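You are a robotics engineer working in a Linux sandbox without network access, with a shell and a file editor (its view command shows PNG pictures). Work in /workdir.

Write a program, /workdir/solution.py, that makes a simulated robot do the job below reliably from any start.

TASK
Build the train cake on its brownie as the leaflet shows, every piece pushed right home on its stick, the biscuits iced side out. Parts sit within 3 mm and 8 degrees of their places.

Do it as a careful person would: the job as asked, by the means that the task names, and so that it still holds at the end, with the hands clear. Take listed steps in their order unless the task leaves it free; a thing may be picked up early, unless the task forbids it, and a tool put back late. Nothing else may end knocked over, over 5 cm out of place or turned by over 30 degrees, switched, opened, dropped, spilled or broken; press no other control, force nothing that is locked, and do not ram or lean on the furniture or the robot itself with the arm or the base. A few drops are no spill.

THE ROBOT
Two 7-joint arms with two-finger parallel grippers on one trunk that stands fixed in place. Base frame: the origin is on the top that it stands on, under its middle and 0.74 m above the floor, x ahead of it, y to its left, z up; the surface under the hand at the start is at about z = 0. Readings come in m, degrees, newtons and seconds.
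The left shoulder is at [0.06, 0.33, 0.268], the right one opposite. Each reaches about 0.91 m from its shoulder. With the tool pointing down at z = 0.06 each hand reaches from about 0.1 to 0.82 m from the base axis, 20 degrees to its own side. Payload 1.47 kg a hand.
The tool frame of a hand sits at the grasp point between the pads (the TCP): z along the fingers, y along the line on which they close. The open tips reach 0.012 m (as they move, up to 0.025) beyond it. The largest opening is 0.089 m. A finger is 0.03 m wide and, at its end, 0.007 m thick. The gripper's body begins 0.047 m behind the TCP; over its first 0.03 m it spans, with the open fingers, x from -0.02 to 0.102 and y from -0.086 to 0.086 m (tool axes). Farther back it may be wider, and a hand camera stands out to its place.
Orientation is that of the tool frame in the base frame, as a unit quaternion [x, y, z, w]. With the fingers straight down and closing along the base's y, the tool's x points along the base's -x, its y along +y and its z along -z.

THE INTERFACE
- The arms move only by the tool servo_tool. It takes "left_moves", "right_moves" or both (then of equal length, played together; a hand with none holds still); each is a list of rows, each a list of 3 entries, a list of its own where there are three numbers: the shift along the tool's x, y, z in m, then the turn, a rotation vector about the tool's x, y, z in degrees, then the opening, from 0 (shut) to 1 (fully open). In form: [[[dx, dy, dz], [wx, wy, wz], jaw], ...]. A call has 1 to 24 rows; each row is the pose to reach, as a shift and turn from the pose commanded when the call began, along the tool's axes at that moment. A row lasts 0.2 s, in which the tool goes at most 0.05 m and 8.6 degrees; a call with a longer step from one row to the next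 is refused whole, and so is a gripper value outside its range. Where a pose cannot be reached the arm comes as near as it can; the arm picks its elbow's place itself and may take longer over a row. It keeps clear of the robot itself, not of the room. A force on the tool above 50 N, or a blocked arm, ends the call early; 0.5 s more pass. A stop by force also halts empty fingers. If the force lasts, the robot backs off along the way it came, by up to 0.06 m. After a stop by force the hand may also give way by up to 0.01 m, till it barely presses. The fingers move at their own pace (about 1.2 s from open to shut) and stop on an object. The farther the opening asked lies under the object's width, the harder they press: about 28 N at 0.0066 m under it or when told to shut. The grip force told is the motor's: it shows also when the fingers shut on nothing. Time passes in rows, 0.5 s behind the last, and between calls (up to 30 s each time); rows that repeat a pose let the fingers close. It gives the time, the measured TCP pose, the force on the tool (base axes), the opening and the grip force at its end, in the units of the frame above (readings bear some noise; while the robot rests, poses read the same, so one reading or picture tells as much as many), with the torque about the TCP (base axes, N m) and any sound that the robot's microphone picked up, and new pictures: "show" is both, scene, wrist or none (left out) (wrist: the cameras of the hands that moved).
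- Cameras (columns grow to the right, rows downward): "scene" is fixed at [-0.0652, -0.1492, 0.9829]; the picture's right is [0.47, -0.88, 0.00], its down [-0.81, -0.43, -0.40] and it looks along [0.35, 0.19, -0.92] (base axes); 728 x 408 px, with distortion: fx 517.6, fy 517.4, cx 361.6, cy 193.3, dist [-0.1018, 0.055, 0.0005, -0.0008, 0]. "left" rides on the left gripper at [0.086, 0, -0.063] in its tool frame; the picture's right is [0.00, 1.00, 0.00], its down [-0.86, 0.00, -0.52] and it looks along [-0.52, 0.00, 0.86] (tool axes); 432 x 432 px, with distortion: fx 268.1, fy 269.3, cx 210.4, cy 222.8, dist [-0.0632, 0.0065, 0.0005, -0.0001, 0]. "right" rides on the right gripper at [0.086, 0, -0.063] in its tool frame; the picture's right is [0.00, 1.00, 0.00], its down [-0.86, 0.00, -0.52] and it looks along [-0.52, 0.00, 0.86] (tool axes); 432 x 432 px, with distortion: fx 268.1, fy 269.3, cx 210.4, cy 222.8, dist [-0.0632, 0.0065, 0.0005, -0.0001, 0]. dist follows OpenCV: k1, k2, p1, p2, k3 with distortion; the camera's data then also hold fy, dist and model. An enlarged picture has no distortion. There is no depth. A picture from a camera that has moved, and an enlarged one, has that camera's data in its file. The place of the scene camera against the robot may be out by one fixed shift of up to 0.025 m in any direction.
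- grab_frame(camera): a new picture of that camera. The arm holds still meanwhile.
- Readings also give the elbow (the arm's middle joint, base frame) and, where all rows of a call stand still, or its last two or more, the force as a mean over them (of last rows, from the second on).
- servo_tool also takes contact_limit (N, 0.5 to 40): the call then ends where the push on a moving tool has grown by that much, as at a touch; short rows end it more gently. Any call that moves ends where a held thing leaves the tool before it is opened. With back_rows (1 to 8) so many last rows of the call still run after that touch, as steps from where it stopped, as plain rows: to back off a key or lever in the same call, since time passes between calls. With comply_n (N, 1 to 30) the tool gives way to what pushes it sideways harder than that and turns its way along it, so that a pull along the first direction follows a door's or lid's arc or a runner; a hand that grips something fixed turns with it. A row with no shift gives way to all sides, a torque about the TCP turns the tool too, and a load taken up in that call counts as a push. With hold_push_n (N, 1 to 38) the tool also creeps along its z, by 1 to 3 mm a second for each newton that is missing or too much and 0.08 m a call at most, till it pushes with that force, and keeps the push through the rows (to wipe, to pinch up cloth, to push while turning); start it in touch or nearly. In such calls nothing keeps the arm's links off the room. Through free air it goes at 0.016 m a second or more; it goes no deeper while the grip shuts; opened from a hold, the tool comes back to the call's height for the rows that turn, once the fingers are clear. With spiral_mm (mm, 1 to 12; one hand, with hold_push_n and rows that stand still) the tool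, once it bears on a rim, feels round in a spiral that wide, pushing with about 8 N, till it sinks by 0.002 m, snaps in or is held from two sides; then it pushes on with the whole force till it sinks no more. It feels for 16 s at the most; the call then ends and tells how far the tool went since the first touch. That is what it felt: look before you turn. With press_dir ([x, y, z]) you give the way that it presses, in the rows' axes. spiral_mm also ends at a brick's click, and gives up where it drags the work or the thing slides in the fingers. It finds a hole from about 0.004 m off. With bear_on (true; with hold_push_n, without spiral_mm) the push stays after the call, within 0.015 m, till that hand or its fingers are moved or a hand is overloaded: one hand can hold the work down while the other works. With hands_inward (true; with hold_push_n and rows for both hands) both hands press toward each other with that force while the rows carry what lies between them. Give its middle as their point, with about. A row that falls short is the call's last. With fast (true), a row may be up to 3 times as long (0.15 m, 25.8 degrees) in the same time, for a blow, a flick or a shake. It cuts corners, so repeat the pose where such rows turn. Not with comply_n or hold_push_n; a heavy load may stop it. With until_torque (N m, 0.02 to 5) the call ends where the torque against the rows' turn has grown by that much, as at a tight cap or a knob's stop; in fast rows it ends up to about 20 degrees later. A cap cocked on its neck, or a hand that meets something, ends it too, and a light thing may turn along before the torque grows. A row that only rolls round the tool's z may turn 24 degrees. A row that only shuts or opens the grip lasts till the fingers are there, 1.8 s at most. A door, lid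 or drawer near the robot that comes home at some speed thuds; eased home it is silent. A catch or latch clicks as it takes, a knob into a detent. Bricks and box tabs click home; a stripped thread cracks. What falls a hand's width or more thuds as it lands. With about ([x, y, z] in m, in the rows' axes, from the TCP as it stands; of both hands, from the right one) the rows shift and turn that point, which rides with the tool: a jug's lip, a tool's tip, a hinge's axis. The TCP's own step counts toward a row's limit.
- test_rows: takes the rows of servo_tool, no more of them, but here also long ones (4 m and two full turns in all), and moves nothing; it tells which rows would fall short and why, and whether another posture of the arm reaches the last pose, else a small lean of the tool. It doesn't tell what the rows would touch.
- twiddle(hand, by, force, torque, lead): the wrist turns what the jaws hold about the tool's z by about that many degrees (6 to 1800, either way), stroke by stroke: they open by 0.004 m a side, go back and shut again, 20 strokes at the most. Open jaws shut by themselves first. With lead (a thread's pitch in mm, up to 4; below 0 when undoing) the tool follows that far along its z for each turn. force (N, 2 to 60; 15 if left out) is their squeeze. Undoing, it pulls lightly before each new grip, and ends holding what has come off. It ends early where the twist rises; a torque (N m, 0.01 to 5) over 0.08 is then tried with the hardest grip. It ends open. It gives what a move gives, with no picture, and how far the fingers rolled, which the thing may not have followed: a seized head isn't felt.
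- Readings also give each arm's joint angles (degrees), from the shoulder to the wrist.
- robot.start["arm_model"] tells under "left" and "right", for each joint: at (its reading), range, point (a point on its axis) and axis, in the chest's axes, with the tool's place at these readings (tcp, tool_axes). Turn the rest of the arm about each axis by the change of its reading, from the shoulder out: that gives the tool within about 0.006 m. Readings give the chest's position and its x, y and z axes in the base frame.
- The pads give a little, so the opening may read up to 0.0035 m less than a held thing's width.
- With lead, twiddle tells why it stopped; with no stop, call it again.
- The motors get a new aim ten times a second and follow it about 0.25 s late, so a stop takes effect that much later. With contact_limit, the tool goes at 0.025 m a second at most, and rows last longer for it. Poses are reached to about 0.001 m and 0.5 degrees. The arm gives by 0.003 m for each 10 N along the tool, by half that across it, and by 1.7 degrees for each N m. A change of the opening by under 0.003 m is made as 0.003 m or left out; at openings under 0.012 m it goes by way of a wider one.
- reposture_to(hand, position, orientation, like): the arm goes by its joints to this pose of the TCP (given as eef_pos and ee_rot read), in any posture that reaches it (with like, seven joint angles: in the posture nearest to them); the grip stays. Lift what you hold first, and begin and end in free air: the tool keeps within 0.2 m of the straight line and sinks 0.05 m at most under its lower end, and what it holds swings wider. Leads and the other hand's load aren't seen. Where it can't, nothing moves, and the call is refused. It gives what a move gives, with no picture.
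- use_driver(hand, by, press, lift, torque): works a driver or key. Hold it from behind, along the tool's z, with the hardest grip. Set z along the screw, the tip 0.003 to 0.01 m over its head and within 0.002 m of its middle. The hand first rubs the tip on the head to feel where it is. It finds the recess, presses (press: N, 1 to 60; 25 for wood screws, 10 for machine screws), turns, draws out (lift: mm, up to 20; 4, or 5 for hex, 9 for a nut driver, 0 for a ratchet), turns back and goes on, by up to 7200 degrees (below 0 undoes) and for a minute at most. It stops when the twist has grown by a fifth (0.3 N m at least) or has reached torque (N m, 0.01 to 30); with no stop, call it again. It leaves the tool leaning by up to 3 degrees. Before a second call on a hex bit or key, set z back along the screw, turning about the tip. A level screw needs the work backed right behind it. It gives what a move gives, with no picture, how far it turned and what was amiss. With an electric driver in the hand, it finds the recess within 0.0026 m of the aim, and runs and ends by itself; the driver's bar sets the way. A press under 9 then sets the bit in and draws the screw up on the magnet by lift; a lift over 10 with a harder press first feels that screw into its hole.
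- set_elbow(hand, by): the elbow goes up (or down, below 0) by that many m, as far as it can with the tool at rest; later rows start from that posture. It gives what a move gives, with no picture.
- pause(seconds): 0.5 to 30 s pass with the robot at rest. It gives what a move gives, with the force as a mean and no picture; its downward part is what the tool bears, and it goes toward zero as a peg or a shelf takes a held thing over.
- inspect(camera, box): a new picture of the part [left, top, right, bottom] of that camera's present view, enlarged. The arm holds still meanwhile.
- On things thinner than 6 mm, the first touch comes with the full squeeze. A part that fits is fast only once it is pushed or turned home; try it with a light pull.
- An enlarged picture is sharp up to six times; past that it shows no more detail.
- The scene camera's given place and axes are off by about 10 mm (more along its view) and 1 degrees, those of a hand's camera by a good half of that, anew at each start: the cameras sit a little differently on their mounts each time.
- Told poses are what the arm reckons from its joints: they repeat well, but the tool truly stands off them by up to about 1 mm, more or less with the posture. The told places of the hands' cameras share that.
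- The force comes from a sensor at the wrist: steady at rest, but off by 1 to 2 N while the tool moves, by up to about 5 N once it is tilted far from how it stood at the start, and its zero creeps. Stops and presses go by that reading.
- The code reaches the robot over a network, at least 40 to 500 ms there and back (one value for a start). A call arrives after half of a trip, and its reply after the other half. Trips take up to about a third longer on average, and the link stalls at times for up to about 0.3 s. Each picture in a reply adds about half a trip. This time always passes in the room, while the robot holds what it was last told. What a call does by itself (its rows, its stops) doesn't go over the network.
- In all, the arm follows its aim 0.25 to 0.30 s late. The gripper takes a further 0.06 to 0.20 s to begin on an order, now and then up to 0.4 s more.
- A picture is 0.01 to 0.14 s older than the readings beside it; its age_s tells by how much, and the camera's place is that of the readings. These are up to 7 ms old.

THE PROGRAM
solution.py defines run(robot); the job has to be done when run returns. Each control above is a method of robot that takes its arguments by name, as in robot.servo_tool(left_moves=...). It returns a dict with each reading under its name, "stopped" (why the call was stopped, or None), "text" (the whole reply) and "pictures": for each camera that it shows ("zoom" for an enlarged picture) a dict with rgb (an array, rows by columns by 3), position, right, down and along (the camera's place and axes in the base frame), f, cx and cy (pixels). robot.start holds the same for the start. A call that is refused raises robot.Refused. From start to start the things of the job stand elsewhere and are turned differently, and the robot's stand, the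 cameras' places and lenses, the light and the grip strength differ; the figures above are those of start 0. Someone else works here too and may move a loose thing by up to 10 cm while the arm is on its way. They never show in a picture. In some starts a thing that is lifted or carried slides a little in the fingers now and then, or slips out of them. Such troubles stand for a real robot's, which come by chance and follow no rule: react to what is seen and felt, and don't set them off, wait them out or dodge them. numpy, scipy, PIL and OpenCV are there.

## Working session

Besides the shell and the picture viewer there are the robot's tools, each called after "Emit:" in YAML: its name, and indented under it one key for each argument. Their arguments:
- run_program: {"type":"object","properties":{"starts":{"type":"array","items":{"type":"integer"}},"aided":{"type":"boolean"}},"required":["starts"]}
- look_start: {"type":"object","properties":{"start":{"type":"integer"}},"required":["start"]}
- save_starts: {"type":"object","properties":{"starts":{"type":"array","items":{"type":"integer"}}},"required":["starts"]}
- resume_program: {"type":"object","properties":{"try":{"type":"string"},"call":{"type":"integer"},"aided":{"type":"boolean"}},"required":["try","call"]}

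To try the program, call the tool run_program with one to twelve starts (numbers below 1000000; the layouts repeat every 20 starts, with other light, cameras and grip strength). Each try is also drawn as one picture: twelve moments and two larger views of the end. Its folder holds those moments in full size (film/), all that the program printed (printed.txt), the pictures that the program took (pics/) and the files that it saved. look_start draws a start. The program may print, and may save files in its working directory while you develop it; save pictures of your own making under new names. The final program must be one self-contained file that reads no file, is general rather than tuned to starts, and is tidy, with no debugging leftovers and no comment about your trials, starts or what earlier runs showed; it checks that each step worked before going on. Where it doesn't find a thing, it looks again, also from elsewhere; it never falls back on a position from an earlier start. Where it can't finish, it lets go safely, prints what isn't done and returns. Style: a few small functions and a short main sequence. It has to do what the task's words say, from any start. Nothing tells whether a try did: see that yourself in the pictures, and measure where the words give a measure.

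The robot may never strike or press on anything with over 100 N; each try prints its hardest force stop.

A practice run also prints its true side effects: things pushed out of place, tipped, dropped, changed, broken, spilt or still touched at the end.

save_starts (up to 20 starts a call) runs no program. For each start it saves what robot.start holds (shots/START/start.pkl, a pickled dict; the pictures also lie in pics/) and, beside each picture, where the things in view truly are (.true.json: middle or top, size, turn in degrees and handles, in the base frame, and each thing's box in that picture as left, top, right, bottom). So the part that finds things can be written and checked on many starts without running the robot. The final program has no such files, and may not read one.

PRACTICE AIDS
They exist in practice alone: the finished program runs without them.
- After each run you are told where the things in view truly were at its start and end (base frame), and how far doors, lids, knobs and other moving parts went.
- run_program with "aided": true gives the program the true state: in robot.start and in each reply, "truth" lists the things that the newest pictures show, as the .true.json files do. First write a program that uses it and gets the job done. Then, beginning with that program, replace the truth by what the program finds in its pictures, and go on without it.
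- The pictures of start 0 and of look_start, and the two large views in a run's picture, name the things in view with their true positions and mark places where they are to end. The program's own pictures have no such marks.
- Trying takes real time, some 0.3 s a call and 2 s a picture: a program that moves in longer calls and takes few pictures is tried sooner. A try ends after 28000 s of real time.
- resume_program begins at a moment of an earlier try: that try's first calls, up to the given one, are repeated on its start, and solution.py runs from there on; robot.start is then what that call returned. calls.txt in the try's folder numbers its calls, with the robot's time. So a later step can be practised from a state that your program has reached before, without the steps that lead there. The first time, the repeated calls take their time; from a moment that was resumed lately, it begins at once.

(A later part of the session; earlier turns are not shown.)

Emit:
resume_program:
  try: "052_start101"
  call: 370

```text
start 101: the program ran to its end; ended at 626 s after 22 calls; force stops 0; side effects: tc boiler is still touched; picture: runs/059_start101/film.png
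truly, at the start (base frame, m): brownie chassis middle [0.313, -0.066, 0.069], turned -90.0 degrees; small biscuit wheel middle [0.267, 0.082, 0.037], turned -83.0 degrees; large biscuit wheel middle [0.258, 0.166, 0.043], turned -83.0 degrees; ring sweet middle [0.249, 0.246, 0.035], turned -83.0 degrees; small biscuit wheel middle [0.245, -0.23, 0.037], turned -90.0 degrees; large biscuit wheel middle [0.245, -0.315, 0.043], turned -90.0 degrees; ring sweet middle [0.245, -0.395, 0.035], turned -90.0 degrees; swiss roll boiler middle [0.382, 0.102, 0.033], turned 150.0 degrees; chocolate biscuit middle [0.32, -0.395, 0.04], turned -90.0 degrees; cake cab middle [0.311, -0.203, 0.042], turned 61.0 degrees; chocolate roof middle [0.438, -0.268, 0.019], turned 67.0 degrees; wafer funnel middle [0.358, 0.229, 0.019], turned -117.0 degrees; gumdrop dome middle [0.292, -0.27, 0.028], turned -39.0 degrees; train cake leaflet middle [0.598, 0.017, 0.133], turned -88.0 degrees; second train cake board middle [0.325, -0.315, 0.016], turned -90.0 degrees; first train cake board middle [0.337, 0.175, 0.016], turned -83.0 degrees
truly, at the end (base frame, m): brownie chassis middle [0.314, -0.066, 0.069], turned -90.0 degrees; small biscuit wheel middle [0.266, -0.024, 0.036], turned -180.0 degrees; large biscuit wheel middle [0.37, -0.023, 0.042], turned -180.0 degrees; ring sweet middle [0.222, -0.046, 0.038], turned -90.0 degrees; small biscuit wheel middle [0.267, -0.11, 0.036], turned 0.0 degrees; large biscuit wheel middle [0.371, -0.109, 0.042], turned 0.0 degrees; ring sweet middle [0.222, -0.088, 0.038], turned 90.0 degrees; swiss roll boiler middle [0.382, 0.103, 0.058], turned 150.0 degrees; chocolate biscuit middle [0.32, -0.395, 0.04], turned -90.0 degrees; cake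 cab middle [0.311, -0.203, 0.042], turned 61.0 degrees; chocolate roof middle [0.438, -0.268, 0.019], turned 67.0 degrees; wafer funnel middle [0.358, 0.229, 0.019], turned -117.0 degrees; gumdrop dome middle [0.292, -0.27, 0.028], turned -39.0 degrees; first train cake board middle [0.337, 0.175, 0.016], turned -83.0 degrees; train cake leaflet middle [0.598, 0.017, 0.133], turned -88.0 degrees; second train cake board middle [0.325, -0.315, 0.016], turned -90.0 degrees
start 603.6 48.7 2.3 1.2 34.2 None
up 604.5 48.4 2.0 -1.2 36.7 None
up 605.8 50.5 0.3 -0.3 40.2 stopped in row 1 (left hand): the held thing left the tool; the commanded pose is now the measured one
up 606.7 48.1 2.5 -1.4 42.8 None
up 607.6 48.1 2.9 -1.6 45.7 None
up 608.5 48.1 2.0 -1.3 49.2 None
up 609.4 48.1 2.9 -1.7 52.1 None
up 610.3 48.1 2.6 -1.8 55.2 None
up 611.2 48.1 2.4 -1.6 58.3 None
up 612.1 48.1 2.4 -1.5 61.0 None
up 613.0 48.1 2.1 -1.3 63.9 None
up 613.9 48.1 2.8 -1.3 67.4 None
up 614.8 48.1 3.3 -1.5 69.8 None
rest 615.9 48.1 2.8 -1.6 69.8 None
rest 617.0 48.1 2.6 -1.6 69.8 None
rest 618.2 48.1 2.6 -1.8 69.8 None
rest 619.3 48.1 2.8 -1.6 69.8 None
rest 620.5 48.1 2.1 -1.8 69.8 None
rest 621.6 48.1 2.6 -1.8 69.8 None
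rest 622.8 48.1 2.7 -1.7 69.8 None
rest 623.9 48.1 2.8 -1.6 69.8 None
rest 625.1 48.1 2.8 -1.8 69.8 None
rest 626.2 48.1 2.4 -1.6 69.8 None
```

```bash
cd /workdir && cat > solution.py <<'EOF'
import numpy as np
def run(robot):
    s=robot.start
    side=min(('left','right'),key=lambda h:s[h+'_eef_pos'][2])
    jaw=47.2/88.8
    def show(tag,r): print(tag,round(r[side+'_opening']*1e3,1),r[side+'_grasp_force'],r[side+'_contact_force'][2],round(r[side+'_eef_pos'][2]*1e3,1),(r.get('stopped') or '')[-70:-40],end=' | ')
    show('start',s)
    show('up',robot.servo_tool(**{side+'_moves':[[[0,0,-.005],[0,0,0],jaw]]*3}))
    for i in range(5): show('rest',robot.pause(seconds=.5))
    show('up',robot.servo_tool(**{side+'_moves':[[[0,0,-.005*min(k,6)],[0,0,0],jaw] for k in range(1,9)]}))
    for i in range(5): show('rest',robot.pause(seconds=.5))
EOF
```

```text
(no output)
```

Emit:
resume_program:
  try: "053_start106"
  call: 434

```text
start 106: the program ran to its end; ended at 904 s after 12 calls; force stops 0; side effects: tc boiler is still touched; picture: runs/060_start106/film.png
truly, at the start (base frame, m): brownie chassis middle [0.253, 0.021, 0.069], turned -88.0 degrees; small biscuit wheel middle [0.194, 0.178, 0.037], turned -94.0 degrees; large biscuit wheel middle [0.2, 0.262, 0.043], turned -94.0 degrees; ring sweet middle [0.206, 0.342, 0.035], turned -94.0 degrees; small biscuit wheel middle [0.195, -0.13, 0.037], turned -90.0 degrees; large biscuit wheel middle [0.195, -0.215, 0.043], turned -90.0 degrees; ring sweet middle [0.195, -0.295, 0.035], turned -90.0 degrees; swiss roll boiler middle [0.382, 0.185, 0.033], turned -155.0 degrees; chocolate biscuit middle [0.27, -0.295, 0.04], turned -90.0 degrees; cake cab middle [0.285, -0.11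, 0.042], turned 162.0 degrees; chocolate roof middle [0.371, -0.232, 0.019], turned 100.0 degrees; wafer funnel middle [0.409, 0.314, 0.017], turned -123.0 degrees; gumdrop dome middle [0.386, -0.112, 0.028], turned -11.0 degrees; second train cake board middle [0.275, -0.215, 0.016], turned -90.0 degrees; train cake leaflet middle [0.547, 0.033, 0.133], turned -90.0 degrees; first train cake board middle [0.28, 0.257, 0.016], turned -94.0 degrees
truly, at the end (base frame, m): brownie chassis middle [0.264, 0.021, 0.069], turned -89.0 degrees; small biscuit wheel middle [0.216, 0.064, 0.036], turned -179.0 degrees; large biscuit wheel middle [0.32, 0.066, 0.042], turned -179.0 degrees; ring sweet middle [0.172, 0.041, 0.038], turned 91.0 degrees; small biscuit wheel middle [0.218, -0.023, 0.036], turned 1.0 degrees; large biscuit wheel middle [0.322, -0.021, 0.042], turned 1.0 degrees; ring sweet middle [0.173, -0.001, 0.038], turned -89.0 degrees; swiss roll boiler middle [0.382, 0.184, 0.057], turned -155.0 degrees; cake cab middle [0.285, -0.11, 0.042], turned 162.0 degrees; chocolate roof middle [0.371, -0.232, 0.019], turned 100.0 degrees; wafer funnel middle [0.409, 0.313, 0.017], turned -125.0 degrees; gumdrop dome middle [0.386, -0.112, 0.028], turned -11.0 degrees; first train cake board middle [0.28, 0.257, 0.016], turned -94.0 degrees; train cake leaflet middle [0.547, 0.033, 0.133], turned -90.0 degrees; second train cake board middle [0.275, -0.215, 0.016], turned -90.0 degrees
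start 48.1 2.7 2.6 34.9  | up 54.0 0.8 -0.2 39.5 e held thing left the tool; th | rest 51.6 7.1 0.8 39.8  | rest 48.3 2.0 0.8 40.1  | rest 48.3 2.0 1.1 40.1  | rest 48.3 2.4 0.9 40.1  | rest 48.3 2.4 1.1 40.1  | up 48.3 1.5 -1.5 69.4  | rest 48.3 1.6 -1.5 69.2  | rest 48.3 1.8 -1.8 69.2  | rest 48.3 1.6 -1.6 69.2  | rest 48.3 1.6 -1.6 69.2  | rest 48.3 1.9 -1.5 69.2  |
```

```bash
cd /workdir && wc -l src/*.py && cat build.sh && cat src/b_things.py
```

```text
  169 src/a_geometry.py
  304 src/b_things.py
  317 src/c_vision.py
  182 src/d_arm.py
  230 src/e_scene.py
  168 src/f_plan.py
  433 src/g_job.py
 1803 total
#!/bin/bash
cd /workdir; cat src/*.py debug.py $1 > solution.py; python -c "import ast;ast.parse(open('solution.py').read())"
# ---------------------------------------------------------------- what the things look like

def add_stick(shape, foot, axis, length, paint='white'):
    shape.lathe(foot, axis, [(0, 3), (length - 4.2, 3), (length, 1.2)], paint, [2])


def add_spot(shape, middle, axis, radius, paint='dark', height=0.05):
    shape.lathe(middle, axis, [(0, radius), (height, radius)], paint, [1])


def chassis_shape():
    """The brownie on its blue track; x points to the train's front, the origin lies on the table."""
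    s = Shape(3)
    s.box([-119.2, -74.5, 0], [119.2, 74.5, 12], 'blue')
    for x in range(-105, 106, 30):
        s.box([x - 5, -66, 11.8], [x + 5, 66, 12.4], 'tan')
    s.box([-92.7, -32.9, 25], [84.6, 32.9, 55.6], 'brown')
    for side in (1, -1):
        for x, z in ((47, 36.4), (-57, 42.4)):
            s.lathe([x, side * 32.9, z], side * EY, [(0, 6.8), (4.8, 6.8)], 'white', [0, 1])
            add_stick(s, [x, side * 37.7, z], side * EY, 16.3)
        add_stick(s, [84.6, side * 21, 38.1], EX, 19.4)
        add_stick(s, [-60, side * 16, 55.6], EZ, 81.4)
        add_stick(s, [25 + side * 27, 0, 55.6], EZ, 22.4)
    return s


def disc_shape(radius, half, paint, icing=None):
    """A biscuit or ring sweet; z points out of the iced side."""
    s = Shape(2)
    profile = [(-half, radius - 1.2), (1.2 - half, radius), (half - 1.2, radius), (half, radius - 1.2)]
    s.lathe([0, 0, 0], EZ, profile, paint, range(4))
    add_spot(s, [0, 0, -half], -EZ, 4.2, 'hole')
    if icing:
        add_spot(s, [0, 0, half], EZ, radius - (3.5 if icing == 'red' else 3), icing, 0.7)
        add_spot(s, [0, 0, half + 0.7], EZ, 4.55, 'hole')
    else:
        add_spot(s, [0, 0, half], EZ, 4.2, 'hole')
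    return s


def boiler_shape():
    s = Shape(2.5)
    s.lathe([0, 0, 0], EX, [(-52, 27), (52, 27)], 'green', [0, 1])
    for x in (-46, 0, 46):
        s.lathe([x, 0, 0], EX, [(-2.1, 27.6), (2.1, 27.6)], 'yellow', [0, 1])
    for end in (1, -1):
        add_spot(s, [end * 52, 0, 0], end * EX, 22.4, 'tan', 0.3)
        add_spot(s, [end * 27, 0, 26.7], EZ, 3.35, height=0.35)
    add_stick(s, [52, 0, 2], EX, 16)
    return s


def cab_shape():
    s = Shape(2.5)
    s.box([-25.55, -27.75, 0], [25.55, 27.75, 67.6], 'red')
    for side in (1, -1):
        add_spot(s, [0, side * 16, 67.6], EZ, 3.7)
        for inset, proud, paint in ((0, 1, 'yellow'), (1.9, 1.05, 'glass')):
            x, y = side * (25.55 + proud), side * (27.75 + proud)
            s.box([side * 25.55, inset - 18.8, 39.5 + inset], [x, 18.8 - inset, 62.6 - inset], paint)
            s.box([inset - 16.9, side * 27.75, 36 + inset], [16.9 - inset, y, 59 - inset], paint)
    return s


def roof_shape():
    s = Shape(2)
    s.box([-27.6, -34.7, 0], [27.6, 34.7, 9.2], 'brown')
    s.lathe([0, 0, 9.2], EZ, [(0, 6.4), (10.8, 6.4), (12.8, 4.9)], 'yellow', [0, 2])
    for side in (1, -1):
        add_spot(s, [0, side * 16, 9.2], EZ, 4)
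        s.box([side * 21 - 1, -31, 9.2], [side * 21 + 1, 31, 10.2], 'white')
    return s


def gumdrop_shape():
    s = Shape(1.2, smooth=True)
    s.lathe([0, 0, 0], EZ, [(0, 11.5), (11, 11.5), (18, 8), (20.2, 1.4)], 'orange', range(4))
    add_stick(s, [0, 0, 0], -EZ, 20, 'pale')
    return s


def funnel_shape():
    s = Shape(1.5)
    s.lathe([0, 0, 0], EZ, [(0, 9), (18, 9), (34, 16)], 'wafer', [0])
    s.lathe([0, 0, 0], EZ, [(34, 16.1), (40.2, 16.1)], 'brown', [0, 1])
    s.cones.append((EZ * 40.2 * MM, EZ, 7 * MM, 12 * MM, 10 * MM, 'white'))
    add_stick(s, [0, 0, 0], -EZ, 20, 'pale')
    return s


def board_shape(side):
    """A cake board with its holders and its block; x points away from the robot."""
    s = Shape(4)
    s.box([-115, -125, 0], [115, 125, 8], 'white')
    for x, y in [(-80, -85 * side), (-80, 0)] + [(-5, -80)] * (side < 0):
        s.box([x - 11, y - 22, 8], [x + 11, y + 22, 16], 'tan')
        s.box([x - 9, y - 10, 16], [x + 9, y + 10, 25], 'tan')
    s.box([-91, 80 * side - 11, 8], [-69, 80 * side + 11, 25], 'tan')
    s.box([59, 85 * side - 16, 8], [91, 85 * side + 16, 32], 'tan')
    add_spot(s, [75, 85 * side, 32], EZ, 3.4)
    return s


def plan_view_shape():
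    """The leaflet's picture of the cake from above; x runs up the page from the middle of its foot."""
    s = Shape(3)
    s.box([14, -180, 0], [83, -70, 0.2], 'blue')
    s.box([35, -138, 0], [62, -88, 0.4], 'green')
    s.box([33, -166, 0], [64, -141, 0.4], 'brown')
    return s


def leaflet_shape(thickness):
    s = plan_view_shape()
    s.box([0, -210, -thickness], [305, 210, 0], 'white')
    return s


def wall_shape():
    """The raised edge of the table behind the leaflet."""
    s = Shape(200)
    s.box([0, -700, 0], [100, 700, 270], 'dark')
    return s


def stand_shape():
    """The robot's columns and its camera pole, with the room that it keeps round them."""
    s = Shape(50)
    s.box([-25, -31, 0], [78, 31, 108], 'dark')
    for x, y, radius, height in ((60, 330, 65, 300), (60, -330, 65, 300), (-25, 0, 35, 900)):
        s.lathe([x, y, 0], EZ, [(0, radius), (height, radius)], 'dark')
    return s


def finger_reach(opening):
    """How far (mm) the fingertips stand beyond the TCP; they swing on a parallelogram."""
    return np.sqrt(58 ** 2 - (opening / 2 - 7) ** 2) - 33


def hand_boxes(opening):
    """The gripper in the tool frame (mm): two corners and the spacing of test points for each box."""
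    half, tip = opening / 2, finger_reach(opening)
    finger = [([-15, half, tip - 9], [15, half + 7, tip], 3.5),
              ([-15, half, tip - 43], [15, half + 14, tip - 9], 5),
              ([-11, half, tip - 56], [11, half + 28, tip - 43], 8),
              ([-11, 0, -85], [11, min(half + 50, 87), tip - 56], 10)]
    mirrored = [(np.multiply(a, [1, -1, 1]), np.multiply(b, [1, -1, 1]), step) for a, b, step in finger]
    return finger + mirrored + [([-24, -52, -70], [32, 52, -45], 10), ([-45, -52, -150], [37, 52, -70], 18),
                                ([-57, -25, -120], [-30, 25, -80], 14), ([32, -18, -110], [112, 18, -46], 10),
                                ([-40, -40, -270], [40, 40, -150], 30), ([-60, -60, -320], [60, 60, -270], 40)]


def hand_shape(opening):
    s = Shape(50)
    for a, b, _ in hand_boxes(opening / MM)[:9]:
        s.box(a, b, 'dark')
    return s


@functools.lru_cache
def hand_points(opening):
    """Points all over the hand, and how far each must keep from a thing to stand for its patch."""
    points, margins = [], []
    for a, b, step in hand_boxes(opening / MM):
        grid = np.stack(np.meshgrid(*[np.linspace(p, q, int(abs(p - q) / step) + 2) for p, q in zip(a, b)]), -1)
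        skin = np.ones(grid.shape[:3], bool)
        skin[1:-1, 1:-1, 1:-1] = False
        points.append(grid[skin] * MM)
        margins.append(np.full(skin.sum(), 0.3 * step * MM))
    return np.concatenate(points), np.concatenate(margins)


class Thing:
    """A shape at a place. Its evidence tells how clearly it has been seen which way round it is."""

    def __init__(self, shape, T, kind=None):
        self.shape, self.T, self.kind, self.evidence = shape, T, kind, 0

    def at(self, T):
        return Thing(self.shape, T, self.kind)

    @property
    def centre(self):
        return apply(self.T, self.shape.centre)

    @property
    def heart(self):
        return apply(self.T, self.kind.heart)

    @property
    def points(self):
        return apply(self.T, self.shape.outline(EZ + EX)[0])

    def overlaps(self, others):
        return any(other.distance(self.heart[None])[0] < 3 * MM for other in others)

    def cast(self, eye, rays):
        back = inv(self.T)
        return self.shape.cast(apply(back, eye), rays @ back[:3, :3].T)

    def distance(self, points):
        return self.shape.distance(apply(inv(self.T), points))


def grasps(middle, closing, approach, width, leans, offsets, depths, cost=0):
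    """Ways to hold a thing at a point (mm): the tool's pose on it, its width there, and how awkward that is.

    The hand leans about the closing line; the point lies an offset beside the pads' middle, a depth from their tips.
    """
    axes = pose(np.array(middle) * MM, np.array([np.cross(closing, approach), closing, approach]).T)
    return [Grasp(axes @ turn(EY, lean) @ turn(EZ, side) @ shift(offset, 0, depth - finger_reach(width)), width * MM,
                  cost + (offset / 10) ** 4 + 0.7 * depths.index(depth))
            for lean, side, offset, depth in itertools.product(leans, (0, 180), offsets, depths)]


def steepness(T):
    """How much from above (up to 1) the hand's camera sees a piece, given the tool's pose on that."""
    return unit(apply(T, CAMERA))[2]


def showing_stick(holds):
    """Those grasps in which the hand's camera sees a piece's stick; the more from the side, the better."""
    slopes = [steepness(grasp.T) for grasp in holds]
    return [grasp._replace(cost=grasp.cost + 20 * max(0, slope - 0.45))
            for grasp, slope in zip(holds, slopes) if slope < 0.8]


def sparing(point, holds):
    """Those grasps in which the pads keep off a point (mm) of the thing."""
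    places = [apply(inv(grasp.T), np.array(point) * MM) / MM for grasp in holds]
    return [grasp for grasp, (x, _, z) in zip(holds, places) if abs(x) > 15 or z > finger_reach(grasp.width / MM)]


Grasp = collections.namedtuple('Grasp', 'T width cost')


class Kind:
    """A sort of thing: its shape and telling paint, the ways it may rest, as (turn, height in mm), and be held.

    flip turns it into a pose that looks much the same; twin, into one that is just as good. A thing with a front
    differs from its flip on that face alone, which may bear icing. A soft thing is squeezed by a few mm, and by more
    only if the grip stays under the least force (N) that carries it.
    """

    def __init__(self, name, shape, paint, rests, holds=(), flip=None, twin=None, front=None, icing=None,
                 squeeze=None, least=0):
        self.name, self.shape, self.paint, self.grasps, self.front, self.icing = name, shape, paint, holds, front, icing
        self.squeeze, self.soft, self.least = squeeze or 4.5, squeeze is not None, least
        self.rests = [shift(0, 0, height) @ T for T, height in rests]
        self.flips, self.twins = [[LEVEL] + [T] * (T is not None) for T in (flip, twin)]
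        self.round = not shape.boxes and all(axis[2] for _, axis, *_ in shape.cones)
        self.pegged = self.round and self.soft
        self.heart = shape.centre + self.pegged * 10 * MM * EZ

    def alike(self, T, step=15):
        """All poses that are as good as T; round things are spun from where their y lies level."""
        level = np.degrees(np.arctan2(T[2, 1], T[2, 0]))
        spins = [turn(EZ, level + spin) for spin in range(0, 360, step)] if self.round else [LEVEL]
        return [T @ spin @ twin for spin in spins for twin in self.twins]


LEVEL, UPENDED, REVERSED, CROSSWISE = np.eye(4), turn(EX, 180), turn(EZ, 180), turn(EZ, 90)
OFFSETS = (0, 5, -5, 9, -9)
TURNING = 100  # the cost of a grasp that serves only to set a fallen piece up again


def disc_kind(name, radius, half, paint, icing, holder):
    rests = [(turn(EY, 90), holder), (LEVEL, half + 7), (UPENDED, half + 7), (turn(EY, 90), radius + 4)]
    holds = grasps([0, 0, 0], EY, EX, 2 * radius - 1.4, range(-75, 76, 15), (0, 7, -7, 9.5, -9.5, 12, -12), (11, 7, 4))
    holds += grasps([0, 0, 0], EY, EX, 2 * radius - 1.4, (30, 45, -30, -45), (12.8, -12.8), [2.2], 2)
    holds += grasps([0, 0, 0], EY, EX, 2 * radius - 1.4, (90, -90), [0], [2.5], 2)
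    sides = dict(flip=UPENDED, front=EZ, icing=icing) if icing else dict(twin=UPENDED)
    return Kind(name, disc_shape(radius, half, paint, icing), paint, rests, holds, **sides)


CHASSIS = Kind('brownie', chassis_shape(), 'blue', [(LEVEL, 0)], flip=REVERSED)
LEAFLET = Kind('leaflet', plan_view_shape(), 'blue', [(turn(EY, -60), 0)])
LARGE = disc_kind('large wheel', 27.9, 5, 'tan', 'red', 43)
SMALL = disc_kind('small wheel', 21.9, 5, 'tan', 'red', 37)
RING = disc_kind('ring sweet', 11, 6.5, 'pink', None, 35)
BISCUIT = disc_kind('chocolate biscuit', 24.85, 4.5, 'brown', 'yellow', 40)
BOILER = Kind('boiler', boiler_shape(), 'green', [(LEVEL, 30)], flip=REVERSED, front=EX, squeeze=6.8, least=1.9, holds=[
    grasp for x in (0, 12, -12, 24, -24) for roll in (0, 15, -15, 30, -30) for lean in range(-30, 31, 15)
    for grasp in grasps([x, 0, 0], turn(EX, roll)[:3, 1], -turn(EX, roll)[:3, 2], 54, [lean], [0], (19, 15, 11, 8),
                        (x / 7) ** 2 + abs(lean) / 2 + abs(roll) / 8)])
CAB = Kind('cab', cab_shape(), 'red', [(LEVEL, 6), (turn(EY, 90), 31), (UPENDED, 73)],
           grasps([0, 0, 67.6], EX, -EZ, 52, (0, 15, -15, 30, -30), (0, 8, -8), (22, 19, 13.5, 11))
           + grasps([0, 0, 34], EX, -EZ, 52, range(-180, 180, 15), [0], (10, 5), TURNING)
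           + grasps([0, 0, 34], EY, -EZ, 56.5, range(-180, 180, 15), [0], (10, 5), TURNING),
           flip=CROSSWISE, twin=REVERSED, squeeze=6.5, least=1.8)
ROOF = Kind('roof', roof_shape(), 'brown', [(LEVEL, 6)], flip=CROSSWISE, twin=REVERSED, holds=[
    grasp for closing, width in ((EY, 69.2), (EX, 55)) for depth in (7.8, 6.3, 4.5)
    for grasp in grasps([0, 0, 9.2], closing, -EZ, width, (0, 10, -10), (0, 9, -9), [depth], 2 * (7.8 - depth))])
GUMDROP = Kind('gumdrop', gumdrop_shape(), 'orange', [(turn(EY, 93), 15), (LEVEL, 28), (UPENDED, 23)],
               showing_stick(grasps([0, 0, 7], EY, -EZ, 23, (0, 22, 34, *range(45, 151, 15)), OFFSETS, (8, 5, 3, 1.5))),
               flip=shift(0, 0, 18) @ UPENDED, squeeze=4)
BY_THE_RIM = grasps([0, 0, 37], EY, -EZ, 31.5, range(0, 121, 15), OFFSETS, (10, 6))
BY_THE_NECK = sparing([0, 0, 17], grasps([0, 0, 6], EY, -EZ, 18, range(60, 151, 15), OFFSETS, (7, 4), 3))
FUNNEL = Kind('funnel', funnel_shape(), 'wafer', [(turn(EY, 78), 13), (turn(EY, 105), 28), (UPENDED, 44), (LEVEL, 32)],
              showing_stick(BY_THE_RIM + BY_THE_NECK), squeeze=2.5)
PLAINEST_FIRST = [BOILER, CAB, LARGE, ROOF, FUNNEL, BISCUIT, SMALL, GUMDROP, RING]
```

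```bash
cd /workdir && cat src/d_arm.py
```

```text
# ---------------------------------------------------------------- the arms

class Trouble(Exception):
    """A step did not go as planned."""


class Moved(Trouble):
    """A thing is no longer where it was seen."""


def hand_pose(position, azimuth, tilt=0):
    """Fingers down, the camera on the side of the azimuth, the hand leaning toward it by tilt."""
    return pose(position) @ turn(EZ, azimuth) @ turn(EY, tilt) @ turn(EX, 180)


def between(A, B, step):
    """Poses on the straight way from A to B, close enough together to be rows."""
    distance, degrees = apart(A, B)
    n = int(max(distance / step, degrees / 8)) + 1
    spin = rotvec(A[:3, :3].T @ B[:3, :3])
    return [pose(A[:3, 3] + (B - A)[:3, 3] * t, A[:3, :3] @ Rotation.from_rotvec(spin * t).as_matrix())
            for t in np.arange(1, n + 1) / n]


class Arm:
    """One arm with its camera. It may carry a load: a thing, held at a pose in the tool's frame."""

    def __init__(self, robot, side):
        self.robot, self.side, self.read = robot, side, robot.start
        self.column = np.array(robot.start['arm_model'][side]['point'][0]) * [1, 1, 0]
        self.sign = np.sign(self.column[1])
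        self.aim, self.jaw = self.T, float(self.get('opening'))
        self.lens = robot.start['pictures'][side]
        self.mount = pose(CAMERA, (inv(self.T) @ camera_pose(self.lens))[:3, :3])
        self.eye, self.balance, self.biases = np.eye(4), None, []
        self.load, self.held, self.width, self.refused = None, None, None, []
        self.parking = hand_pose(self.column + [0.15, self.sign * 0.32, 0.3], self.sign * 60)

    def call(self, control, **arguments):
        try:
            return getattr(self.robot, control)(**arguments)
        except self.robot.Refused as refusal:
            raise Trouble(str(refusal))

    def get(self, name):
        return np.array(self.read[f'{self.side}_{name}'])

    @property
    def T(self):
        return pose(self.get('eef_pos'), Rotation.from_quat(self.get('ee_rot')).as_matrix())

    def gripping(self):
        """Whether the fingers press on something. A light grip may not show in every reading."""
        for _ in range(4):
            if self.get('grasp_force') > 0.6:
                return True
            self.rest()
        return False

    def steady_grip(self):
        """Waits till the fingers stand still, and gives their mean force then."""
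        readings = []
        while len(readings) < 12 and (len(readings) < 4 or np.ptp(readings[-4:], axis=0)[0] > 0.5 * MM):
            self.rest()
            readings.append((self.get('opening'), self.get('grasp_force')))
        note('  grip', self.jaw * 1e3, *['%.1f/%.1f' % (a * 1e3, b) for a, b in readings])
        return np.mean(readings[-4:], axis=0)[1]

    def bulk(self):
        """Points on the hand and its load in the tool's frame, with their margins."""
        points, margins = hand_points(self.jaw)
        if self.load is None:
            return points, margins
        extra = self.load.at(self.held).points[::4]
        return np.r_[points, extra], np.r_[margins, np.full(len(extra), MM)]

    def strain(self, poses):
        """A rough measure of how awkward each tool pose is for this arm; infinite where it is of no use."""
        x, z, position = poses[..., :3, 0], poses[..., :3, 2], poses[..., :3, 3]
        lean = np.degrees(np.arccos(np.clip(-z[..., 2], -1, 1)))
        out = (position - 0.247 * z - self.column)[..., :2]
        side = (x + x[..., 2:] * (z - EZ) / (1.001 - z[..., 2:]))[..., :2]
        roll = np.degrees(np.arccos(np.clip((unit(side) * unit(out)).sum(-1), -1, 1)))
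        out = np.linalg.norm(out, axis=-1)
        strain = (lean / 25) ** 2 + (roll / 125) ** 6 + (np.maximum(0.21 - out, 0) / 0.019) ** 2 + (out / 0.6) ** 4
        berth = np.linalg.norm((position - self.column * [1, -1, 1])[..., :2], axis=-1)
        strain += (np.maximum(0.27 - berth, 0) / 0.025) ** 2
        useless = (lean > 72) | (roll > 165) | (out < 0.17) | (out > 0.72) | (berth < 0.2)
        for T in self.refused:
            useless |= (np.linalg.norm(position - T[:3, 3], axis=-1) < 0.025) & (x @ T[:3, 0] + z @ T[:3, 2] > 1.985)
        return np.where(useless, np.inf, strain)

    def bearing(self, position):
        x, y, _ = position - self.column
        return turn(EZ, np.degrees(np.arctan2(y, x)))

    def wrist(self, T):
        """The tool's lean and roll as seen from the arm's column; the last joint ends at a half turn of roll."""
        axes = (self.bearing(T[:3, 3]).T @ T)[:3, :3]
        lean = unit(np.cross(-EZ, axes[:, 2])) * np.arccos(np.clip(-axes[2, 2], -1, 1))
        x, y, _ = Rotation.from_rotvec(-lean).apply(axes[:, 0])
        return np.append(lean, np.degrees(np.arctan2(y, x)))

    def route(self, B, height):
        """Up, across at that height, and down to B, keeping off the arm's own column and the end of its last joint."""
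        ends = np.array([np.r_[T[:2, 3] - self.column[:2], max(T[2, 3], height), self.wrist(T)] for T in (self.aim, B)])
        ends[0, 6] += 360 * round((self.sign * self.get('joint angles')[6] - ends[0, 6]) / 360)
        nearest = min(0.3, *np.hypot(ends[:, 0], ends[:, 1]))
        way = []
        for q in np.linspace(*ends, 7):
            q[:2] *= max(1, nearest / np.hypot(*q[:2]))
            lean = pose(0, Rotation.from_rotvec(q[3:6]).as_matrix())
            way.append(pose(self.column + q[:3]) @ self.bearing(self.column + q[:3]) @ lean @ hand_pose(0, q[6]))
        return way + [B]

    def rows(self, way):
        rows, last = [], np.zeros(3)
        for S in inv(self.aim) @ np.array(way):
            spin = np.degrees(rotvec(S[:3, :3]))
            last = min(spin, spin - 360 * unit(spin), key=lambda same: np.linalg.norm(same - last))
            rows.append([S[:3, 3].tolist(), last.tolist(), min(self.jaw / FULL_OPENING, 1)])
        return {f'{self.side}_moves': rows}

    def reaches(self, way):
        return 'fall short' not in self.call('test_rows', **self.rows(way))['text']

    def send(self, poses, **options):
        self.read = self.call('servo_tool', **self.rows(poses), **options)
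        stopped = self.read['stopped'] or (None if within(self.T, poses[-1], 8, 4) else 'the arm fell short')
        self.aim = self.T if stopped else poses[-1]
        if self.load:
            self.load.T = self.T @ self.held
        return stopped

    def move(self, *way, step=None, **options):
        """Goes through the poses and comes to rest. A soft load that only seems to have left is carried on."""
        step = step or (0.025 if self.load else 0.04)
        poses = [T for A, B in zip((self.aim,) + way, way) for T in between(A, B, step)] + [way[-1]] * 2
        for _ in range(len(poses) + 5):
            part, poses = poses[:24], poses[24:]
            stopped = self.send(part, **options)
            if stopped and 'left the tool' in stopped and (self.load is None or self.gripping()):
                poses = part[np.argmin([np.dot(apart(self.T, T), (400, 1)) for T in part]):] + poses
            elif stopped or not poses:
                break
        if stopped:
            self.refused += [way[-1]] * any(word in stopped for word in ('fell short', 'passed its limit', 'blocked'))
            raise Trouble(stopped)

    def set_jaw(self, opening):
        self.jaw = min(opening, FULL_OPENING)
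        self.send([self.aim])

    def rest(self):
        self.read = self.call('pause', seconds=0.5)

    def look(self, thing=None):
        """A view from the hand's camera; if a thing is given, enlarged round it."""
        if thing is None:
            picture = self.call('grab_frame', camera=self.side)['pictures'][self.side]
        else:
            size, f = self.lens['rgb'].shape[0], self.lens['f']
            x, y, depth = apply(inv(self.T @ self.mount @ self.eye), thing.centre)
            half = int(np.clip(f * (thing.shape.radius + 0.015) / depth, size / 10, size / 2))
            u, v = np.clip([self.lens['cx'] + f * x / depth, self.lens['cy'] + f * y / depth], half, size - half)
            box = [int(u) - half, int(v) - half, int(u) + half, int(v) + half]
            picture = self.call('inspect', camera=self.side, box=box)['pictures']['zoom']
        if self.balance is None:
            self.balance = white_balance(picture)
        hand = [Thing(hand_shape(float(self.get('opening'))), self.T)]
        if self.load not in (None, thing):
            hand.append(self.load.at(self.load.T))
        self.biases.append(picture['position'] - apply(self.T, CAMERA))  # the camera's told place against the tool's
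        picture = dict(picture, position=picture['position'] - np.median(self.biases, axis=0))
        return View(picture, self.eye, self.balance, hand)

    def viewpoint(self, target, azimuth, tilt, distance):
        """The tool pose that shows the target in the part of the picture which the fingers leave free."""
        T = hand_pose(0, azimuth, tilt)
        return pose(target - apply(T @ self.mount, unit(np.array([0, -0.23, 1])) * distance)) @ T
```

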